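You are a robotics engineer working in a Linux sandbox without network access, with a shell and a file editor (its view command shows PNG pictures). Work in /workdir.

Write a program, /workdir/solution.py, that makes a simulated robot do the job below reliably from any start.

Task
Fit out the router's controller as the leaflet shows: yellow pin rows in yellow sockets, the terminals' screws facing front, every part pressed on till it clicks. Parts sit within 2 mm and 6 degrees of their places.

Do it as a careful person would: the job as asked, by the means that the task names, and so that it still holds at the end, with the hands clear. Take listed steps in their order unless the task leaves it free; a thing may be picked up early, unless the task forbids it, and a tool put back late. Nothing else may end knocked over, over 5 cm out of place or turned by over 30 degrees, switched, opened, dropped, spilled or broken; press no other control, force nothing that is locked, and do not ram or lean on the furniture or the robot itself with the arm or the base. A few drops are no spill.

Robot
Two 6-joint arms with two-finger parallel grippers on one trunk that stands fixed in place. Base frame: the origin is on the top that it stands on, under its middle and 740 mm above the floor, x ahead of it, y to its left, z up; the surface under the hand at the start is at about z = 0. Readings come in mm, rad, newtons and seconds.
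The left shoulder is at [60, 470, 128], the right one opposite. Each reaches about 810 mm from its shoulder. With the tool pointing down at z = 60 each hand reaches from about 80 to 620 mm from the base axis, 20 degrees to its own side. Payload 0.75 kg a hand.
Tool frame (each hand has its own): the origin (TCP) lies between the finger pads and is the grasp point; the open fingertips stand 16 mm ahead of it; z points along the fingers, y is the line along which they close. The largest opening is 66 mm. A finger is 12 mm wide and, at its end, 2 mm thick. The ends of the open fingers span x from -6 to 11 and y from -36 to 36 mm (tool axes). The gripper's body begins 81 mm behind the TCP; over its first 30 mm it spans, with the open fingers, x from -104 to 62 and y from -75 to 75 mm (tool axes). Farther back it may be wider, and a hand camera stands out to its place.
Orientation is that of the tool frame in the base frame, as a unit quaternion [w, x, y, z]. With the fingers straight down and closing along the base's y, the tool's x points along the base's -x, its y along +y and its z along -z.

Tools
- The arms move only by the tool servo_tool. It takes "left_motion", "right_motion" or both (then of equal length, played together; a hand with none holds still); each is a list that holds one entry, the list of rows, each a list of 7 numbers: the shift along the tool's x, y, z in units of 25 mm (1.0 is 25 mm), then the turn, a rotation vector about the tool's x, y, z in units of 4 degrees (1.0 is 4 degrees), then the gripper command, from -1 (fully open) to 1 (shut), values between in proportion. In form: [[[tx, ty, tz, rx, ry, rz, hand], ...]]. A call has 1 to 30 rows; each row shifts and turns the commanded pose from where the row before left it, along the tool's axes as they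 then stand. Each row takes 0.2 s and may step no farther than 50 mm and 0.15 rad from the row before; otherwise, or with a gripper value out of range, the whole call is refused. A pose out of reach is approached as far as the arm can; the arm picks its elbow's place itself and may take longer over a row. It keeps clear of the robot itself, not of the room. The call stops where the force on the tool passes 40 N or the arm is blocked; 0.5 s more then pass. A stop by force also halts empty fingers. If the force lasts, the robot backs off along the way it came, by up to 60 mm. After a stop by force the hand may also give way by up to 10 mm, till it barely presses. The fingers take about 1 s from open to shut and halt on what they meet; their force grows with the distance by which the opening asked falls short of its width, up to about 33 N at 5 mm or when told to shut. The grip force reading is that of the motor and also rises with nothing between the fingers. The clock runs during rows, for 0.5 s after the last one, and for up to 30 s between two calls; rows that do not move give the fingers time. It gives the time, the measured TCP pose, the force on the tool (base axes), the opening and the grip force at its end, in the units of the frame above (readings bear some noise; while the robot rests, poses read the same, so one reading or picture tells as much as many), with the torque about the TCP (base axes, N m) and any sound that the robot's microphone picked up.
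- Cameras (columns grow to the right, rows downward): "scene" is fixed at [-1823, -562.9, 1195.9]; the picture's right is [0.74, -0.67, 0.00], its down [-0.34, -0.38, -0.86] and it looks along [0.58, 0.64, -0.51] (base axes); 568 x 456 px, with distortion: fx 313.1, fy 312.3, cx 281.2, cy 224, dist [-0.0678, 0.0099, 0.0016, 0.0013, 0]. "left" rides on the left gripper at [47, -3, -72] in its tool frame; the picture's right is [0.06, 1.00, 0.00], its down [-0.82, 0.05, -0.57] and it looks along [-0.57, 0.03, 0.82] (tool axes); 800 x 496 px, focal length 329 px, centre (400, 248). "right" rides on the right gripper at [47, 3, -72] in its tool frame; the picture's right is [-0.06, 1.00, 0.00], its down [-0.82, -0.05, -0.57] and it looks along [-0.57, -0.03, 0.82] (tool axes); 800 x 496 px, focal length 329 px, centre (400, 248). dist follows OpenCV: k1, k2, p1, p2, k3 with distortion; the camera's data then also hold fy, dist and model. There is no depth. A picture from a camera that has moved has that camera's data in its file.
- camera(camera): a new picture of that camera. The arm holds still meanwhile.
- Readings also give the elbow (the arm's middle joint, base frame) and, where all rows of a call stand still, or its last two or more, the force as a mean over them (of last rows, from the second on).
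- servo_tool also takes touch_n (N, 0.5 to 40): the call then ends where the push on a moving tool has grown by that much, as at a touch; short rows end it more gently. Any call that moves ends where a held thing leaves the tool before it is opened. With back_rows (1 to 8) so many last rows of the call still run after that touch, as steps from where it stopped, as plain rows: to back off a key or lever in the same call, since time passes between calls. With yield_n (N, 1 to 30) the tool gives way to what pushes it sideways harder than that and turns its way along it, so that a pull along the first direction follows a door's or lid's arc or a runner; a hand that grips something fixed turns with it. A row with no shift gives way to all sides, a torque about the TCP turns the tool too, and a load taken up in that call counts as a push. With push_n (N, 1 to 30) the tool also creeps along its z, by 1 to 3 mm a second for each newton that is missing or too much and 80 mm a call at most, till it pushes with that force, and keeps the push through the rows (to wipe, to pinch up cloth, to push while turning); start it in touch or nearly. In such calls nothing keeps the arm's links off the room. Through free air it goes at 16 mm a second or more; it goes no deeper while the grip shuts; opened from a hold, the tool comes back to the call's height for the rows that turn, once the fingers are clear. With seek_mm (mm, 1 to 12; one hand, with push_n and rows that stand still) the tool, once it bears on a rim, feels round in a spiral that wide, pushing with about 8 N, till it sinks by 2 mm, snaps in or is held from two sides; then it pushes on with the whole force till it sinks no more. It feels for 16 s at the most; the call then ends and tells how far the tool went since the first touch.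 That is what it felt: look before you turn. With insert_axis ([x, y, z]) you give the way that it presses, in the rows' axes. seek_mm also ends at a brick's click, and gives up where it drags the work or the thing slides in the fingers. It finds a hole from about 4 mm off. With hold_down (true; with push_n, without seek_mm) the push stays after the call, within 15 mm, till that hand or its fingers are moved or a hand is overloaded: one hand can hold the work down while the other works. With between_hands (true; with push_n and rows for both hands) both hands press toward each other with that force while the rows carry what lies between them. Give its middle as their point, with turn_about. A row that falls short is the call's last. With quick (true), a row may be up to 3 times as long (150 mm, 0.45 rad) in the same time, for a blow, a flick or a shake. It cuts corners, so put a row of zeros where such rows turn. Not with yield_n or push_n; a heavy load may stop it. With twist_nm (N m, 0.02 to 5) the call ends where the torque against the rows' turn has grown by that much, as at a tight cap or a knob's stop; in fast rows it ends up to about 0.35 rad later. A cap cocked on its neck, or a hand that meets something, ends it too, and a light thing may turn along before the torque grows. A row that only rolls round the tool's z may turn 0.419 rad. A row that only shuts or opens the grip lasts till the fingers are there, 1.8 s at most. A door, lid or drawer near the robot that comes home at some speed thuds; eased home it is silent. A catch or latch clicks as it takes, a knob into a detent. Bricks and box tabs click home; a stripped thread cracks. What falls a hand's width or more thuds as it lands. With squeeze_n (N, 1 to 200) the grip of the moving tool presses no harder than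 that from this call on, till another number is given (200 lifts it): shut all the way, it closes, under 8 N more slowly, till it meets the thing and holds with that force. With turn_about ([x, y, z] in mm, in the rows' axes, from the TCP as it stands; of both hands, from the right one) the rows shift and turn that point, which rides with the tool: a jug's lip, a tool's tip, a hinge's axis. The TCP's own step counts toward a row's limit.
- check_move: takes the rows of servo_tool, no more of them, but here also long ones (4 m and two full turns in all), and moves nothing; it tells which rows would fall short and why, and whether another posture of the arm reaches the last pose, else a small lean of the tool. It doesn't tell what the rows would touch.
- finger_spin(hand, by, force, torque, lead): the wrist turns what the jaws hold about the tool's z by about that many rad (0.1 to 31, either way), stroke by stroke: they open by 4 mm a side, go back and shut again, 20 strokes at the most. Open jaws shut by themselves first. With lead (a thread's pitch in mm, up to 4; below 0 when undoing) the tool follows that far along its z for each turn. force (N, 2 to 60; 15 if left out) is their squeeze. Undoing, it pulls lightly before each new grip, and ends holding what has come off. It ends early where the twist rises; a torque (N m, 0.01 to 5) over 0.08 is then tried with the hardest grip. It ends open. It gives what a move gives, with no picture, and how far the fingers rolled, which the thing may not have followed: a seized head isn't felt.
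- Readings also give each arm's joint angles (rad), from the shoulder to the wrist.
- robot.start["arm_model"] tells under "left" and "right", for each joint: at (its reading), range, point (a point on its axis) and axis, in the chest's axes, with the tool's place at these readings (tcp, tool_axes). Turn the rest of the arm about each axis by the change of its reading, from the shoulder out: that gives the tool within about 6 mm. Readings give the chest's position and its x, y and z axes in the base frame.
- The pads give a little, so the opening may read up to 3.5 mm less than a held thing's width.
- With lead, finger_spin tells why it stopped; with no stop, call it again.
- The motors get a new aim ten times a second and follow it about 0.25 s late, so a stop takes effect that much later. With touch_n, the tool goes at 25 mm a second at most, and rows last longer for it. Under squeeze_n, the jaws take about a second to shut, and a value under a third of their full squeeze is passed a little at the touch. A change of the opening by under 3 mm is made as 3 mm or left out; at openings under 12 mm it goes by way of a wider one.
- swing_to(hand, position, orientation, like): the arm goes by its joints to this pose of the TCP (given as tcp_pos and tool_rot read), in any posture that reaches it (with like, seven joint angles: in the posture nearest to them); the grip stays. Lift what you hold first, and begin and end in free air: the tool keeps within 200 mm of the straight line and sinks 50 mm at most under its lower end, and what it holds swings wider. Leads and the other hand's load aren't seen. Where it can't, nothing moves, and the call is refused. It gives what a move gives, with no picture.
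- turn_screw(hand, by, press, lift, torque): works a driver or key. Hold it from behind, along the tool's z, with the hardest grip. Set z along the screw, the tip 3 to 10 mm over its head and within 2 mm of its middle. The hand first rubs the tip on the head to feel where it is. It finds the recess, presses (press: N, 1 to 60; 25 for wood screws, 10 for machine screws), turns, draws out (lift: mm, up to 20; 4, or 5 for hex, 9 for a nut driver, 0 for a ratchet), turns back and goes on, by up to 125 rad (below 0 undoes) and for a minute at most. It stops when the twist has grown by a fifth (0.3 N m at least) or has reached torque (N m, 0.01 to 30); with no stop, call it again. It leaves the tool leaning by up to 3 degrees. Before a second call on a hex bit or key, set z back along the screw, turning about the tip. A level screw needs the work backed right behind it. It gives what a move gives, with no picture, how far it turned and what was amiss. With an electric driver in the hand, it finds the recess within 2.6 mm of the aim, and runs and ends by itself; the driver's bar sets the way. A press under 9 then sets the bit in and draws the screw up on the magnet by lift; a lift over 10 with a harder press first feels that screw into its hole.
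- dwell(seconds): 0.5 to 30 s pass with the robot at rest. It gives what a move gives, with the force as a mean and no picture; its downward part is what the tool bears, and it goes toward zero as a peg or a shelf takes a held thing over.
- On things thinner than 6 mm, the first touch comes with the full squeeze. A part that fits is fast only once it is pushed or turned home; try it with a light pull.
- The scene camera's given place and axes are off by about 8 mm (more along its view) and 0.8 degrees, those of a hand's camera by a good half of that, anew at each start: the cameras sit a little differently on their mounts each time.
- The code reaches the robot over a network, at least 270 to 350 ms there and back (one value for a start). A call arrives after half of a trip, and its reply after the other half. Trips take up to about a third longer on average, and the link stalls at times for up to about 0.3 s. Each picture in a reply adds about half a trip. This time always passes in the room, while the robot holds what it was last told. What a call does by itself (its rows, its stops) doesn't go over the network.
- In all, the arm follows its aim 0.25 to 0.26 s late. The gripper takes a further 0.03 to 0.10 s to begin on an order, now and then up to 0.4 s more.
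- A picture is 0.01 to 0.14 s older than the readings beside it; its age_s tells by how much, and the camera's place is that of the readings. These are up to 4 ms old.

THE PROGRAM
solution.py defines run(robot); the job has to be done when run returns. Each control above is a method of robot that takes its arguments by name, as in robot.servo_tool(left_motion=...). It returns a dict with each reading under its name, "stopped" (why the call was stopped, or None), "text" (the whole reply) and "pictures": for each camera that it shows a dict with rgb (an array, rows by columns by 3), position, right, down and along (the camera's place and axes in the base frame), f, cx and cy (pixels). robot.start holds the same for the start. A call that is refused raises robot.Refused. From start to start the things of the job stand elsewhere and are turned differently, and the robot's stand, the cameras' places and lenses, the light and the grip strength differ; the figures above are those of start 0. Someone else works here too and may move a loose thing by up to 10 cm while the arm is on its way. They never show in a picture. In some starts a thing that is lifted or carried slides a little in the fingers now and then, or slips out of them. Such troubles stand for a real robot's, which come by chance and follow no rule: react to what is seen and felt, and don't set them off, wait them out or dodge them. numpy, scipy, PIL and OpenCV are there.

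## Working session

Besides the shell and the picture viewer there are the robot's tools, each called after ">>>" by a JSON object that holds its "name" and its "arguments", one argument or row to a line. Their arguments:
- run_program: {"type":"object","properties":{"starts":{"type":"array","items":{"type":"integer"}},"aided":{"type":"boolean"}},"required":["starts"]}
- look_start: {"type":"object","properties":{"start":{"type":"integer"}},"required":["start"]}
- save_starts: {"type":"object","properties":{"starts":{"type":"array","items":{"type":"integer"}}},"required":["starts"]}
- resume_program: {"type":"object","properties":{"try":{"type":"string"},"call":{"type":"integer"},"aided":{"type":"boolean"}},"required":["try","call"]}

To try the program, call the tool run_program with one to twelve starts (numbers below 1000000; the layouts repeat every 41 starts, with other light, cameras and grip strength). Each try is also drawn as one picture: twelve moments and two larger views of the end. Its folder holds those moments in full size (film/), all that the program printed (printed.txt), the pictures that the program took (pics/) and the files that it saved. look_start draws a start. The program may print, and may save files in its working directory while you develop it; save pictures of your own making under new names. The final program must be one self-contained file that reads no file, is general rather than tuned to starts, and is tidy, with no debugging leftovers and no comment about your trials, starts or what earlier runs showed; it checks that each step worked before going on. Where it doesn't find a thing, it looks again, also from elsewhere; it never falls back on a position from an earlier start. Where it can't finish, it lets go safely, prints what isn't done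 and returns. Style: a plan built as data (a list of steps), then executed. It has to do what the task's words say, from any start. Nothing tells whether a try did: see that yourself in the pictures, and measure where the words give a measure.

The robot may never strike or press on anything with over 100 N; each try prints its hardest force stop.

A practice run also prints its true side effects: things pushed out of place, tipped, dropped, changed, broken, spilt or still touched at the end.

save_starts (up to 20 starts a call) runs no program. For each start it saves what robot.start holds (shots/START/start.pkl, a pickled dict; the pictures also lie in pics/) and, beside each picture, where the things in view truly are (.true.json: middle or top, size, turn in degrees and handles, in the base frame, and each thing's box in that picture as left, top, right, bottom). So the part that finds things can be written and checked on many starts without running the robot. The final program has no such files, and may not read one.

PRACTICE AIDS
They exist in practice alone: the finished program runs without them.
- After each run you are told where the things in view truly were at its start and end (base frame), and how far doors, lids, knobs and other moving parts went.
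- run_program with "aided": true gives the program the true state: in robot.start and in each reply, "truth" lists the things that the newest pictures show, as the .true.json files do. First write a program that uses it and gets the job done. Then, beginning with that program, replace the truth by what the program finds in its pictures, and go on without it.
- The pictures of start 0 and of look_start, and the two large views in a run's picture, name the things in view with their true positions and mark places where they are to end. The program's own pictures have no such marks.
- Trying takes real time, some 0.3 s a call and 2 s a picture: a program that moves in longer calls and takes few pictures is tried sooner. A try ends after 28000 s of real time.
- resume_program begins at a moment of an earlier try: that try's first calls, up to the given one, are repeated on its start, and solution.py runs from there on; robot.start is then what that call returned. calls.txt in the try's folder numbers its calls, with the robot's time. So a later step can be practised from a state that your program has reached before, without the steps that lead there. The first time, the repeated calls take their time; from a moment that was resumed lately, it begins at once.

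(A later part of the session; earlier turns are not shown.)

```bash
cd /workdir; ls -la . dev dev/src 2>/dev/null | head -100; wc -l dev/src/*.py src/*.py 2>/dev/null
```

```text
.:
total 36
drwxr-xr-x  7 agent agent 4096 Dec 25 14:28 .
drwxr-xr-x 22 root  root  4096 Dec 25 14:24 ..
drwxr-xr-x  3 agent agent 4096 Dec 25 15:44 dev
drwxr-xr-x  2 agent agent 4096 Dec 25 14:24 pics
drwxr-xr-x 15 agent agent 4096 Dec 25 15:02 runs
drwxr-xr-x 22 agent agent 4096 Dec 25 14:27 shots
-rw-r--r--  1 agent agent 7471 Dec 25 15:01 solution.py
drwxr-xr-x  3 agent agent 4096 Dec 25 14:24 start0

dev:
total 204
drwxr-xr-x 3 agent agent  4096 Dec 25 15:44 .
drwxr-xr-x 7 agent agent  4096 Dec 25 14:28 ..
-rw-r--r-- 1 agent agent  2744 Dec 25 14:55 arm0.py
-rw-r--r-- 1 agent agent  2676 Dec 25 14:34 base0.py
-rw-r--r-- 1 agent agent  1580 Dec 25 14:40 bmodel.py
-rw-r--r-- 1 agent agent  6445 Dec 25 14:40 board1.pkl
-rw-r--r-- 1 agent agent  8103 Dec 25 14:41 board2.pkl
-rw-r--r-- 1 agent agent   705 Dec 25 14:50 cal1.pkl
-rw-r--r-- 1 agent agent 10283 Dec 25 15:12 cal7.pkl
-rw-r--r-- 1 agent agent  3323 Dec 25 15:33 dv.py
-rw-r--r-- 1 agent agent  1739 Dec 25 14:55 e1.py
-rw-r--r-- 1 agent agent  1015 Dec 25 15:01 e2.py
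-rw-r--r-- 1 agent agent 11214 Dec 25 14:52 geo.py
-rw-r--r-- 1 agent agent  1419 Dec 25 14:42 kin.py
-rw-r--r-- 1 agent agent  1374 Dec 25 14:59 lv.py
-rw-r--r-- 1 agent agent  3239 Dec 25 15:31 pm2.py
-rw-r--r-- 1 agent agent  3063 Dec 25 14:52 pmodel.py
-rw-r--r-- 1 agent agent  2485 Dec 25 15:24 pp.pkl
-rw-r--r-- 1 agent agent   519 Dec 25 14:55 rec.py
drwxr-xr-x 2 agent agent  4096 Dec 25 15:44 src
-rw-r--r-- 1 agent agent   682 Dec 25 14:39 t1.py
-rw-r--r-- 1 agent agent  1246 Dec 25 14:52 t10.py
-rw-r--r-- 1 agent agent  2247 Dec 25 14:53 t11.py
-rw-r--r-- 1 agent agent  3189 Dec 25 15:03 t12.py
-rw-r--r-- 1 agent agent   773 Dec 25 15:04 t13.py
-rw-r--r-- 1 agent agent   982 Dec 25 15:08 t14.py
-rw-r--r-- 1 agent agent  1114 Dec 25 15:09 t15.py
-rw-r--r-- 1 agent agent  2338 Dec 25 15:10 t16.py
-rw-r--r-- 1 agent agent  1422 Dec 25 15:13 t17.py
-rw-r--r-- 1 agent agent  2410 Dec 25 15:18 t18.py
-rw-r--r-- 1 agent agent  2653 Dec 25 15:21 t19.py
-rw-r--r-- 1 agent agent   470 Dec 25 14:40 t2.py
-rw-r--r-- 1 agent agent  1334 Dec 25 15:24 t20.py
-rw-r--r-- 1 agent agent  1535 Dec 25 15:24 t21.py
-rw-r--r-- 1 agent agent  1159 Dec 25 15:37 t22.py
-rw-r--r-- 1 agent agent  1273 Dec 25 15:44 t23.py
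-rw-r--r-- 1 agent agent   202 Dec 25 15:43 t24.py
-rw-r--r-- 1 agent agent  1139 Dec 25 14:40 t3.py
-rw-r--r-- 1 agent agent  1181 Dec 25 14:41 t4.py
-rw-r--r-- 1 agent agent  1866 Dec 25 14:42 t5.py
-rw-r--r-- 1 agent agent   728 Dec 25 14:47 t6.py
-rw-r--r-- 1 agent agent  1148 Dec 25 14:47 t7.py
-rw-r--r-- 1 agent agent  1202 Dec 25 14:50 t8.py
-rw-r--r-- 1 agent agent  1625 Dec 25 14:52 t9.py
-rw-r--r-- 1 agent agent   828 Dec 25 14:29 v.py

dev/src:
total 72
drwxr-xr-x 2 agent agent  4096 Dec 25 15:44 .
drwxr-xr-x 3 agent agent  4096 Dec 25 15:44 ..
-rw-r--r-- 1 agent agent  3193 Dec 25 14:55 a_geo.py
-rw-r--r-- 1 agent agent 10805 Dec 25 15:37 b_shapes.py
-rw-r--r-- 1 agent agent  8216 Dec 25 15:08 c_vision.py
-rw-r--r-- 1 agent agent  6693 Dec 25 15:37 d_models.py
-rw-r--r-- 1 agent agent  3727 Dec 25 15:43 e_find.py
-rw-r--r-- 1 agent agent  4618 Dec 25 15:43 f_search.py
-rw-r--r-- 1 agent agent  3700 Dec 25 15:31 g_calibration.py
-rw-r--r-- 1 agent agent  9140 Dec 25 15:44 h_scene.py
  128 dev/src/a_geo.py
  221 dev/src/b_shapes.py
  159 dev/src/c_vision.py
  122 dev/src/d_models.py
   68 dev/src/e_find.py
   91 dev/src/f_search.py
   75 dev/src/g_calibration.py
  172 dev/src/h_scene.py
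 1036 total
```

```bash
cd /workdir/dev; cat src/a_geo.py src/b_shapes.py src/c_vision.py
```

```text
import numpy as np
import cv2
from scipy.spatial.transform import Rotation

# ---------------------------------------------------------------- geometry (mm, rad)

EYE = np.eye(3)
UP = np.array([0., 0., 1.])
DOWN = np.diag([-1., 1., -1.])


def rot(v):
    return cv2.Rodrigues(np.asarray(v, float))[0]


def rotvec(R):
    return Rotation.from_matrix(R[:3, :3]).as_rotvec()


def rx(deg):
    return rot([np.radians(deg), 0, 0])


def ry(deg):
    return rot([0, np.radians(deg), 0])


def rz(deg):
    return rot([0, 0, np.radians(deg)])


def pose(R=EYE, p=(0, 0, 0)):
    T = np.eye(4)
    T[:3, :3] = R[:3, :3]
    T[:3, 3] = p
    return T


def shift(x=0., y=0., z=0.):
    return pose(EYE, (x, y, z))


def inv(T):
    return pose(T[:3, :3].T, -T[:3, :3].T @ T[:3, 3])


def step(x):
    return pose(rot(x[3:6]), x[:3])


def unstep(T):
    return np.r_[T[:3, 3], rotvec(T)]


def apply(T, P):
    return np.asarray(P) @ T[:3, :3].T + T[:3, 3]


def norm(v):
    return np.linalg.norm(v, axis=-1)


def unit(v):
    return v / np.maximum(norm(v), 1e-9)[..., None]


def gap(A, B):
    """Distance (mm) and angle (degrees) between two poses."""
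    return norm(A[:3, 3] - B[:3, 3]), np.degrees(norm(rotvec(A[:3, :3].T @ B[:3, :3])))


def blend(A, B, t):
    return A @ step(t * unstep(inv(A) @ B))


def square_up(R):
    u, _, vt = np.linalg.svd(R)
    return u @ vt


# ---------------------------------------------------------------- arm kinematics

SHOULDER = {'left': np.array([60., 470., 128.]), 'right': np.array([60., -470., 128.])}
UPPER, FORE, HAND = np.array([60., 0., 300.]), 300., 199.8
LOW = np.array([-3.05, -1.81, 0.04, -3.05, 0.1, -3.05])
HIGH = np.array([3.05, 1.22, 3.1, 3.05, 2.19, 3.05])


def about_z(a):
    c, s = np.cos(a), np.sin(a)
    return np.array([[c, -s, 0], [s, c, 0], [0, 0, 1]])


def about_y(a):
    c, s = np.cos(a), np.sin(a)
    return np.array([[c, 0, s], [0, 1, 0], [-s, 0, c]])


def chain(side, q):
    """Tool pose, and a point on and the direction of each joint's axis."""
    R1 = about_z(q[0])
    R2 = R1 @ about_y(q[1])
    R3 = R2 @ about_y(q[2])
    R4 = R3 @ about_z(q[3])
    R6 = R4 @ about_y(q[4]) @ about_z(q[5])
    s = SHOULDER[side]
    e = s + R2 @ UPPER
    w = e + R3[:, 2] * FORE
    return (pose(R6, w + R6[:, 2] * HAND), np.array([s, s, e, w, w, w]),
            np.array([UP, R1[:, 1], R1[:, 1], R3[:, 2], R4[:, 1], R6[:, 2]]))


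def forward(side, q):
    return chain(side, q)[0]


def inverse(side, T):
    """Joint angles (elbow up, wrist bent forward) for a tool pose, or None beyond reach."""
    d = T[:3, 3] - HAND * T[:3, 2] - SHOULDER[side]
    a, D = norm(UPPER), norm(d)
    if not 60 < D < a + FORE - 1:
        return None
    waist, lean = np.arctan2(d[1], d[0]), np.arctan2(np.hypot(d[0], d[1]), d[2])
    upper = lean - np.arccos((a * a + D * D - FORE ** 2) / (2 * a * D)) - np.arctan2(UPPER[0], UPPER[2])
    fore = lean + np.arccos((FORE ** 2 + D * D - a * a) / (2 * FORE * D))
    W = (about_z(waist) @ about_y(fore)).T @ T[:3, :3]
    return np.array([waist, upper, fore - upper, np.arctan2(W[1, 2], W[0, 2]),
                     np.arccos(np.clip(W[2, 2], -1, 1)), np.arctan2(W[2, 1], -W[2, 0])])


# ---------------------------------------------------------------- colours

# material: hue range (degrees; None for greys), saturation range, brightness range (the table is 128)
COLOURS = {
    'table': (None, (0, .04), (64, 200)),
    'mat': ((346, 356), (.2, .35), (70, 255)),
    'board': ((203, 216), (.45, 1), (25, 170)),
    'teal': ((150, 195), (.15, .6), (35, 170)),
    'blue': ((220, 230), (.42, .8), (50, 255)),
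    'green': ((105, 140), (.3, .75), (25, 220)),
    'yellow': ((40, 55), (.52, 1), (55, 255)),
    'gold': ((25, 48), (.4, 1), (50, 255)),
    'orange': ((14, 26), (.6, 1), (50, 255)),
    'red': ((359, 368), (.36, .9), (40, 255)),
    'purple': ((268, 290), (.26, .7), (30, 200)),
    'cream': ((22, 45), (.085, .17), (75, 255)),
    'black': (None, (0, .3), (0, 60)),
    'metal': (None, (0, .22), (55, 255)),
    'pins': ((25, 48), (.35, 1), (45, 255)),
    'screw': (None, (0, .3), (25, 255)),
    'hole': (None, (0, 1), (0, 125)),
}
MATERIAL = {name: i for i, name in enumerate(COLOURS)}


def colour_table():
    """How well each colour (64 levels a channel) suits each material, from 0 to 1."""
    levels = np.arange(64, dtype=np.float32) * 4 + 2
    rgb = np.stack(np.meshgrid(levels, levels, levels, indexing='ij'), -1).reshape(1, -1, 3)
    hue, sat, val = cv2.cvtColor(rgb, cv2.COLOR_RGB2HSV)[0].T
    table = []
    for hues, sats, vals in COLOURS.values():
        miss = (np.maximum(np.maximum(sats[0] - sat, sat - sats[1]), 0) / (.015 + .1 * sat + 2.5 / val)) ** 2
        miss += (np.maximum(np.maximum(vals[0] - val, val - vals[1]), 0) / (6 + .08 * val)) ** 2
        if hues:
            off = np.abs((hue - np.mean(hues) + 180) % 360 - 180) - (hues[1] - hues[0]) / 2
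            miss += (np.maximum(off, 0) / (1.5 + 120 / (sat * val + 12))) ** 2
        table.append(np.exp(-miss / 2))
    return np.array(table, np.float32)


SUITS = colour_table()
GROUND = SUITS[[MATERIAL[m] for m in ('table', 'mat', 'board')]].max(0)
PLAIN = [MATERIAL[m] for m in COLOURS if m not in ('metal', 'pins', 'screw', 'hole')]
LIKELIEST = np.where(SUITS[PLAIN].max(0) > .6, np.array(PLAIN)[SUITS[PLAIN].argmax(0)], -1)
MERIT = SUITS - .9 * GROUND - .1
MERIT[MATERIAL['pins']] = .3 + .6 * SUITS[MATERIAL['pins']] - .55 * GROUND


def colour_index(image):
    c = np.clip(image, 0, 255).astype(np.int32) >> 2
    return c[..., 0] << 12 | c[..., 1] << 6 | c[..., 2]


# ---------------------------------------------------------------- solids

CORNERS = np.array([[x, y, z] for z in (-1, 1) for x in (-1, 1) for y in (-1, 1)], float)
NOTHING = np.zeros((0, 8, 3))
FACES = np.array([[0, 1, 4], [2, 3, 6], [0, 2, 4], [1, 3, 5], [0, 1, 2], [4, 5, 6]])


def box(material, x, y, length, width, bottom, top):
    return MATERIAL[material], 0, x, y, (bottom + top) / 2, length / 2, width / 2, (top - bottom) / 2


def disc(material, x, y, radius, bottom, top):
    return MATERIAL[material], 1, x, y, (bottom + top) / 2, radius, radius, (top - bottom) / 2


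def block(x, y, z):
    """The corners of a box, from its extents along the axes."""
    low, high = np.array([x, y, z], float).T
    return (low + high) / 2 + (high - low) / 2 * CORNERS


def beam(a, b, half):
    along = unit(b - a)
    across = unit(np.cross(along, UP + [1e-3, 2e-3, 0]))
    return (a + b) / 2 + CORNERS * [half, half, norm(b - a) / 2] @ np.array([across, np.cross(along, across), along])


class Solids:
    """Convex six-faced bodies, each given by its eight corners: things that hide or stand in the way."""

    def __init__(self, corners):
        self.corners = np.reshape(corners, (-1, 8, 3))
        a, b, c = np.moveaxis(self.corners[:, FACES], 2, 0)
        normal = unit(np.cross(b - a, c - a))
        self.normal = normal * np.sign(((a - self.corners.mean(1)[:, None]) * normal).sum(2))[..., None]
        self.level = (self.normal * a).sum(2)
        self.low, self.high = self.corners.min(1), self.corners.max(1)

    def clearance(self, other, within=25.):
        """A lower bound of the distance to the other bodies, below zero where they may overlap."""
        near = ((self.low[:, None] < other.high + within) & (self.high[:, None] > other.low - within)).all(2)
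        if not near.any():
            return within
        i, j = np.nonzero(near)
        gaps = [((a.normal[m] @ b.corners[n].transpose(0, 2, 1)).min(2) - a.level[m]).max(1)
                for a, m, b, n in ((self, i, other, j), (other, j, self, i))]
        return min(float(np.maximum(*gaps).min()), within)

    def hide(self, eye, points, margin=.4):
        """Which points lie behind a body, seen from the eye."""
        if not len(points) or not len(self.corners):
            return np.zeros(len(points), bool)
        room = (self.level + margin - self.normal @ eye).T[..., None].astype(np.float32)
        rate = self.normal.transpose(1, 0, 2).astype(np.float32) @ (points - eye).T.astype(np.float32)
        t = room / np.where(np.abs(rate) < 1e-6, 1e-6, rate)
        enter, leave = np.where(rate < -1e-6, t, 0).max(0), np.where(rate < -1e-6, np.inf, t).min(0)
        return ((enter < leave) & (enter < 1 - 1.5 / norm(points - eye))).any(0)


class Shape:
    """A thing made of coloured boxes and upright cylinders, with sample points along its edges."""

    def __init__(self, pieces, spacing):
        rows = np.array(pieces, float)
        self.material = np.append(rows[:, 0].astype(int), -1)
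        self.round, self.centre, self.half = rows[:, 1] > 0, rows[:, 2:5], rows[:, 5:8]
        self.corners = self.centre[:, None] + self.half[:, None] * CORNERS
        self.points = self.corners.reshape(-1, 3)
        self.middle = (self.points.min(0) + self.points.max(0)) / 2
        self.radius = norm(self.points - self.middle).max()
        self.spacing = spacing
        samples = []
        for i, half in enumerate(self.half):
            if self.round[i]:
                for a in np.linspace(0, 2 * np.pi, int(np.clip(6.3 * half[0] / spacing, 8, 40)), endpoint=False):
                    out = np.array([np.cos(a), np.sin(a), 0])
                    samples += [(i, *(out + z * UP), *np.cross(UP, out), *out, *(z * UP)) for z in (-1, 1)]
                continue
            for k in range(3):
                for a in (EYE[k - 1], -EYE[k - 1]):
                    for b in (EYE[k - 2], -EYE[k - 2]):
                        samples += [(i, *(a + b + t * EYE[k]), *EYE[k], *a, *b) for t in self.spread(half[k])]
        samples = np.array(samples)
        self.owner = samples[:, 0].astype(int)
        self.samples = self.centre[self.owner] + self.half[self.owner] * samples[:, 1:4]
        self.tangent, self.sides = samples[:, 4:7], samples[:, 7:].reshape(-1, 2, 3)

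    def spread(self, half):
        n = int(np.clip((2 * half - .6) / self.spacing, 0, 30))
        return ((np.arange(n) + .5) * 2 / max(n, 1) - 1) * (1 - .3 / half)

    def cast(self, eye, rays):
        """For each ray: the depth at which it meets the shape, the piece (-1 for none) and the face's axis."""
        d = np.where(np.abs(rays) < 1e-9, 1e-9, rays).astype(np.float32).T
        c, h = (self.centre - eye).astype(np.float32), self.half.astype(np.float32)
        mid, spread = c.T[..., None] / d[:, None], h.T[..., None] / np.abs(d[:, None])
        r = self.round
        if r.any():
            flat = d[0] ** 2 + d[1] ** 2
            square = (h[r, :1] ** 2 - (c[r, 1:2] * d[0] - c[r, :1] * d[1]) ** 2 / flat) / flat
            mid[:2, r], spread[:2, r] = c[r, :2] @ d[:2] / flat, np.sign(square) * np.sqrt(np.abs(square))
        near = mid - spread
        enter = near.max(0)
        enter[(enter > (mid + spread).min(0)) | (enter < 0)] = np.inf
        piece, each = enter.argmin(0), np.arange(len(rays))
        depth = enter[piece, each]
        return depth, np.where(np.isfinite(depth), piece, -1), near[:, piece, each].argmax(0)

    def outline(self, eye):
        """Points on the edges that face the eye, their directions and the pieces they belong to."""
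        facing = (np.einsum('nkj,nj->nk', self.sides, eye - self.samples) > 0).any(1)
        points, tangents, owners = [self.samples[facing]], [self.tangent[facing]], [self.owner[facing]]
        for i in np.flatnonzero(self.round):
            to, half = eye - self.centre[i], self.half[i]
            rise = self.spread(half[2])[:, None] * half[2] * UP
            for sign in (-1, 1):
                a = np.arctan2(to[1], to[0]) + sign * np.arccos(min(half[0] / max(norm(to[:2]), 1e-6), 1))
                points.append(self.centre[i] + half * [np.cos(a), np.sin(a), 0] + rise)
                tangents.append(np.tile(UP, (len(rise), 1)))
                owners.append(np.full(len(rise), i))
        return np.concatenate(points), np.concatenate(tangents), np.concatenate(owners)


# ---------------------------------------------------------------- the robot's own bodies

def finger_corners(opening, back=-45., front=16.):
    """The two wedge-shaped fingers between two places along the tool's z."""
    tip, root = np.array([-.75, 8.7, -1.06, .41]), np.array([-23.6, 20.85, 5.33, 27.45])
    ends = [(z, tip + (root - tip) * (16 - z) / 61) for z in (back, front)]
    return np.array([[[x, sign * (opening / 2 + y), z] for z, (x0, x1, y0, y1) in ends
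                      for x in (x0, x1) for y in (y0, y1)] for sign in (-1, 1)])


def finger_outline(opening):
    knuckles = [[-1, side * (opening / 2 + 15.5), -52] + CORNERS * [24, 11.5, 14] for side in (-1, 1)]
    return np.concatenate([finger_corners(opening), knuckles])


HAND_BODY = np.array([block((-36, 36), (-78, 78), (-115, -58)), block((30, 69), (-19, 19), (-95, -53)),
                      block((-112, -30), (-32, 32), (-150, -73)), block((-44, 44), (-44, 44), (-240, -110))])


def hand_corners(opening):
    """The hand for keeping clear of things: fingers as they are, the rest with a margin."""
    return np.concatenate([finger_corners(opening, 2.), finger_corners(opening, -45., 2.),
                           finger_outline(opening + 4)[2:], HAND_BODY])


def link_corners(points):
    """Upper arm and forearm, from the points on the joints' axes."""
    return np.array([beam(points[1], points[2], 45), beam(points[2], points[3], 42)])


def stand_corners():
    """The mast and the two arms' feet."""
    parts = [block((-53, 53), (-53, 53), (0, 75)), block((-30, 30), (-30, 30), (0, 900))]
    for x, y, _ in SHOULDER.values():
        parts += [block((x - 102, x + 102), (y - 48, y + 48), (0, 24)), block((x - 48, x + 48), (y - 102, y + 102), (0, 24)),
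                  block((x - 55, x + 55), (y - 55, y + 55), (0, 170))]
        parts += [apply(pose(rz(a), (x, y, 0)), block((-104, 104), (-42, 42), (0, 24))) for a in (45, -45)]
    return np.array(parts)


STAND = stand_corners()
TABLE = block((-400, 900), (-1200, 1200), (-50, 0))[None]


# ---------------------------------------------------------------- pictures (turned upright, fingers at the top)

FOCAL, CENTRE, WIDTH, HEIGHT = 329.2, np.array([399.5, 247.5]), 800, 496


def project(points):
    return points[..., :2] / np.maximum(points[..., 2:], 1e-3) * FOCAL + CENTRE


def sight_lines(pixels):
    return np.concatenate([(pixels - CENTRE) / FOCAL, np.ones(pixels.shape[:-1] + (1,))], -1)


def in_frame(pixels, border=6):
    return (np.abs(pixels - CENTRE) < CENTRE - border).all(-1)


def sample(image, pixels, how=cv2.INTER_LINEAR):
    grid = pixels.astype(np.float32)
    return cv2.remap(image, grid[..., 0], grid[..., 1], how, borderMode=cv2.BORDER_REPLICATE)


def camera_pose(picture):
    axes = np.array([-np.asarray(picture['right']), -np.asarray(picture['down']), picture['along']]).T
    return pose(square_up(axes), picture['position'])


def table_grey(images):
    """The table's colour as this camera shows it."""
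    pixels = np.concatenate([image[300::4, ::4].reshape(-1, 3) for image in images]).astype(np.float32)
    plain = pixels[(pixels.min(1) > 70) & (pixels.max(1) < 185) & (np.ptp(pixels, axis=1) < .2 * pixels.max(1))]
    return np.median(plain, 0)


def spread(mm, deg):
    """Covariance of a pose from its standard deviations along and about the axes."""
    return np.diag(np.r_[np.ones(3) * mm, np.radians(np.ones(3) * deg)] ** 2)


def nudge(T, x, about):
    """T shifted by x[:3] and turned by x[3:] about a point, all in the outer frame."""
    R = rot(x[3:])
    return pose(R, about + x[:3] - R @ about) @ T


def offset(T, origin, point):
    """The nudge that takes the pose origin to T, about a point of the thing."""
    return np.r_[apply(T, point) - apply(origin, point), rotvec(T[:3, :3] @ origin[:3, :3].T)]


def visible_edges(shape, T, camera, blockers, clear=1.8):
    """The shape's edge points that a camera can see, with the materials on their two sides."""
    V = inv(camera) @ T
    back = inv(V)
    eye = back[:3, 3]
    P, tangent, owner = shape.outline(eye)
    C = apply(V, P)
    at = project(C)
    run = project(apply(V, P + .1 * tangent)) - at
    ok = (C[:, 2] > 20) & in_frame(at) & (norm(run) * C[:, 2] / FOCAL > .025)
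    ok[ok] = shape.cast(eye, sight_lines(at[ok]) @ back[:3, :3].T)[0] > C[ok, 2] - .4
    ok[ok] = ~blockers.hide(camera[:3, 3], apply(T, P[ok]))
    P, at, owner, normal = P[ok], at[ok], owner[ok], unit(run[ok])[:, ::-1] * [-1, 1]
    probes = at + np.array([-clear, -.3, .3, clear])[:, None, None] * normal
    depth, piece, face = (a.reshape(4, -1) for a in shape.cast(eye, sight_lines(probes.reshape(-1, 2)) @ back[:3, :3].T))
    depth, material = np.minimum(depth, 1e5), shape.material[piece]
    same = (material[1:] == material[:-1]) & ((piece[1:] < 0) | (
        (face[1:] == face[:-1]) & (np.abs(np.diff(depth, axis=0)) < [[8], [1.5], [8]])))
    ok = same[0] & ~same[1] & same[2] & (piece[1:3] == owner).any(0) & (material[1:3] != MATERIAL['pins']).all(0)
    return P[ok], at[ok], normal[ok], material[1:3, ok], owner[ok]


def find_edges(image, at, normal, sides, reach):
    """Look along each normal for the step between the two materials: where it is, and how sure that is."""
    offsets = np.arange(-reach - 2, reach + 2.01, .5)
    line = at[:, None] + offsets[:, None] * normal[:, None]
    along = (normal[:, ::-1] * [1, -1])[:, None]
    profile = sum(sample(image, line + k * along, cv2.INTER_CUBIC) for k in (-1, 0, 1)) / 3
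    slope = norm(profile[:, 2:] - profile[:, :-2])
    a, b, c = slope[:, 1:-3], slope[:, 2:-2], slope[:, 3:-1]
    index = colour_index(profile)
    belief = 1
    for own, other, colours in ((sides[0], sides[1], index[:, :-6]), (sides[1], sides[0], index[:, 6:])):
        belief = belief * np.where(own[:, None] >= 0, .1 + .9 * SUITS[own[:, None], colours],
                                   1 - .6 * SUITS[other[:, None], colours])
    score = ((b > a) & (b >= c)) * np.sqrt(np.minimum(b, 30)) * belief * np.exp(-(offsets[3:-3] / reach) ** 2)
    best = np.arange(len(at)), score.argmax(1)
    a, b, c = a[best], b[best], c[best]
    found = offsets[3:-3][best[1]] + np.clip(.25 * (a - c) / np.minimum(a - 2 * b + c, -1e-6), -.5, .5)
    return at + found[:, None] * normal, np.clip((b - 3) / 9, 0, 1) * belief[best] ** .4 * (score[best] > 0)


def edge_gradient(points, normal, camera):
    """How far each edge point moves along its normal in the picture as it moves in space."""
    C = apply(inv(camera), points)
    return np.c_[normal, -(normal * C[:, :2]).sum(1) / C[:, 2]] * (FOCAL / C[:, 2:]) @ camera[:3, :3].T


def fit(shape, T, covariance, image, camera, blockers, reaches=(5, 4, 3, 2, 2), start=None):
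    """Lay the shape's edges on the picture's, given a prior pose: new pose, covariance and share of edges met."""
    prior, stiffness, quality = T, np.linalg.inv(covariance), 0.
    T = T if start is None else start
    H, view = stiffness, inv(camera)
    for reach in reaches:
        P, at, normal, sides, _ = visible_edges(shape, T, camera, blockers)
        if len(P) < 12:
            return prior, covariance, 0.
        target, sure = find_edges(image, at, normal, sides, reach)
        for _ in range(3):
            W, middle = apply(T, P), apply(T, shape.middle)
            miss = ((target - project(apply(view, W))) * normal).sum(1)
            g = edge_gradient(W, normal, camera)
            J = np.c_[g, np.cross(W - middle, g)]
            weight = sure / (1 + (miss / (.25 * reach)) ** 2) * 3 / reach
            H = stiffness + J.T @ (J * weight[:, None])
            T = nudge(T, np.linalg.solve(H, J.T @ (weight * miss) - stiffness @ offset(T, prior, shape.middle)), middle)
        quality = float((np.minimum(2 * sure, 1) * (np.abs(miss) < .8)).sum() / (len(P) + 5))
    return T, np.linalg.inv(H), quality


def fit_fingers(image, mount, opening):
    """Where the camera sits on the hand, from the outline of the fingers: pose, covariance and share of edges met."""
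    grey = image.mean(2)
    dark = cv2.morphologyEx((grey < 72).astype(np.uint8), cv2.MORPH_OPEN, np.ones((3, 3), np.uint8))
    _, labels, stats, _ = cv2.connectedComponentsWithStats(dark)
    rows, columns = np.nonzero((stats[labels, cv2.CC_STAT_AREA] > 8000) & (dark > 0))
    corners = finger_corners(opening, back=-14.)
    tips, lines = corners[:, 7], []
    for tip in tips:
        side = np.sign(project(apply(inv(mount), tip))[0] - CENTRE[0])
        own = (columns - CENTRE[0]) * side > 0
        if not own.any():
            return mount, spread(6, .5), 0.
        i = np.argmax(np.where(own, rows - .35 * side * columns, -1e9))
        lines.append(unit(mount[:3, :3] @ sight_lines(np.array([columns[i], rows[i]], float))))
    across = [EYE - np.outer(d, d) for d in lines]
    prior, stiffness = mount, np.linalg.inv(spread(8, .5))
    mount = pose(mount, np.linalg.solve(sum(across), sum(A @ tip for A, tip in zip(across, tips))))
    share = np.linspace(.12, .88, 16)[:, None]
    edges = [(c[i], c[j], c.mean(0)) for c in corners for i, j in ((4, 0), (4, 6), (7, 3))]
    P = np.concatenate([a + share * (b - a) for a, b, _ in edges])
    ahead, inside = (np.repeat(x, len(share), 0) for x in ([b - a for a, b, _ in edges], [m for _, _, m in edges]))
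    sides = np.tile([[MATERIAL['black']], [-1]], len(P))
    for reach in (10, 7, 4, 3, 2, 2):
        at, view = project(apply(inv(mount), P)), inv(mount)
        normal = unit(project(apply(view, P + .01 * ahead)) - at)[:, ::-1] * [-1, 1]
        normal *= np.sign((normal * (at - project(apply(view, inside)))).sum(1))[:, None]
        target, sure = find_edges(image, at, normal, sides, reach)
        for _ in range(3):
            miss = ((target - project(apply(inv(mount), P))) * normal).sum(1)
            g = -edge_gradient(P, normal, mount)
            J = np.c_[g, np.cross(P - mount[:3, 3], g)]
            weight = sure / (1 + (miss / (.25 * reach)) ** 2)
            H = stiffness + J.T @ (J * weight[:, None])
            x = np.linalg.solve(H, J.T @ (weight * miss) - stiffness @ offset(mount, prior, np.zeros(3)))
            mount = nudge(mount, x, mount[:3, 3])
    return mount, np.linalg.inv(H), float(np.mean((sure > .3) & (np.abs(miss) < 1)))
```

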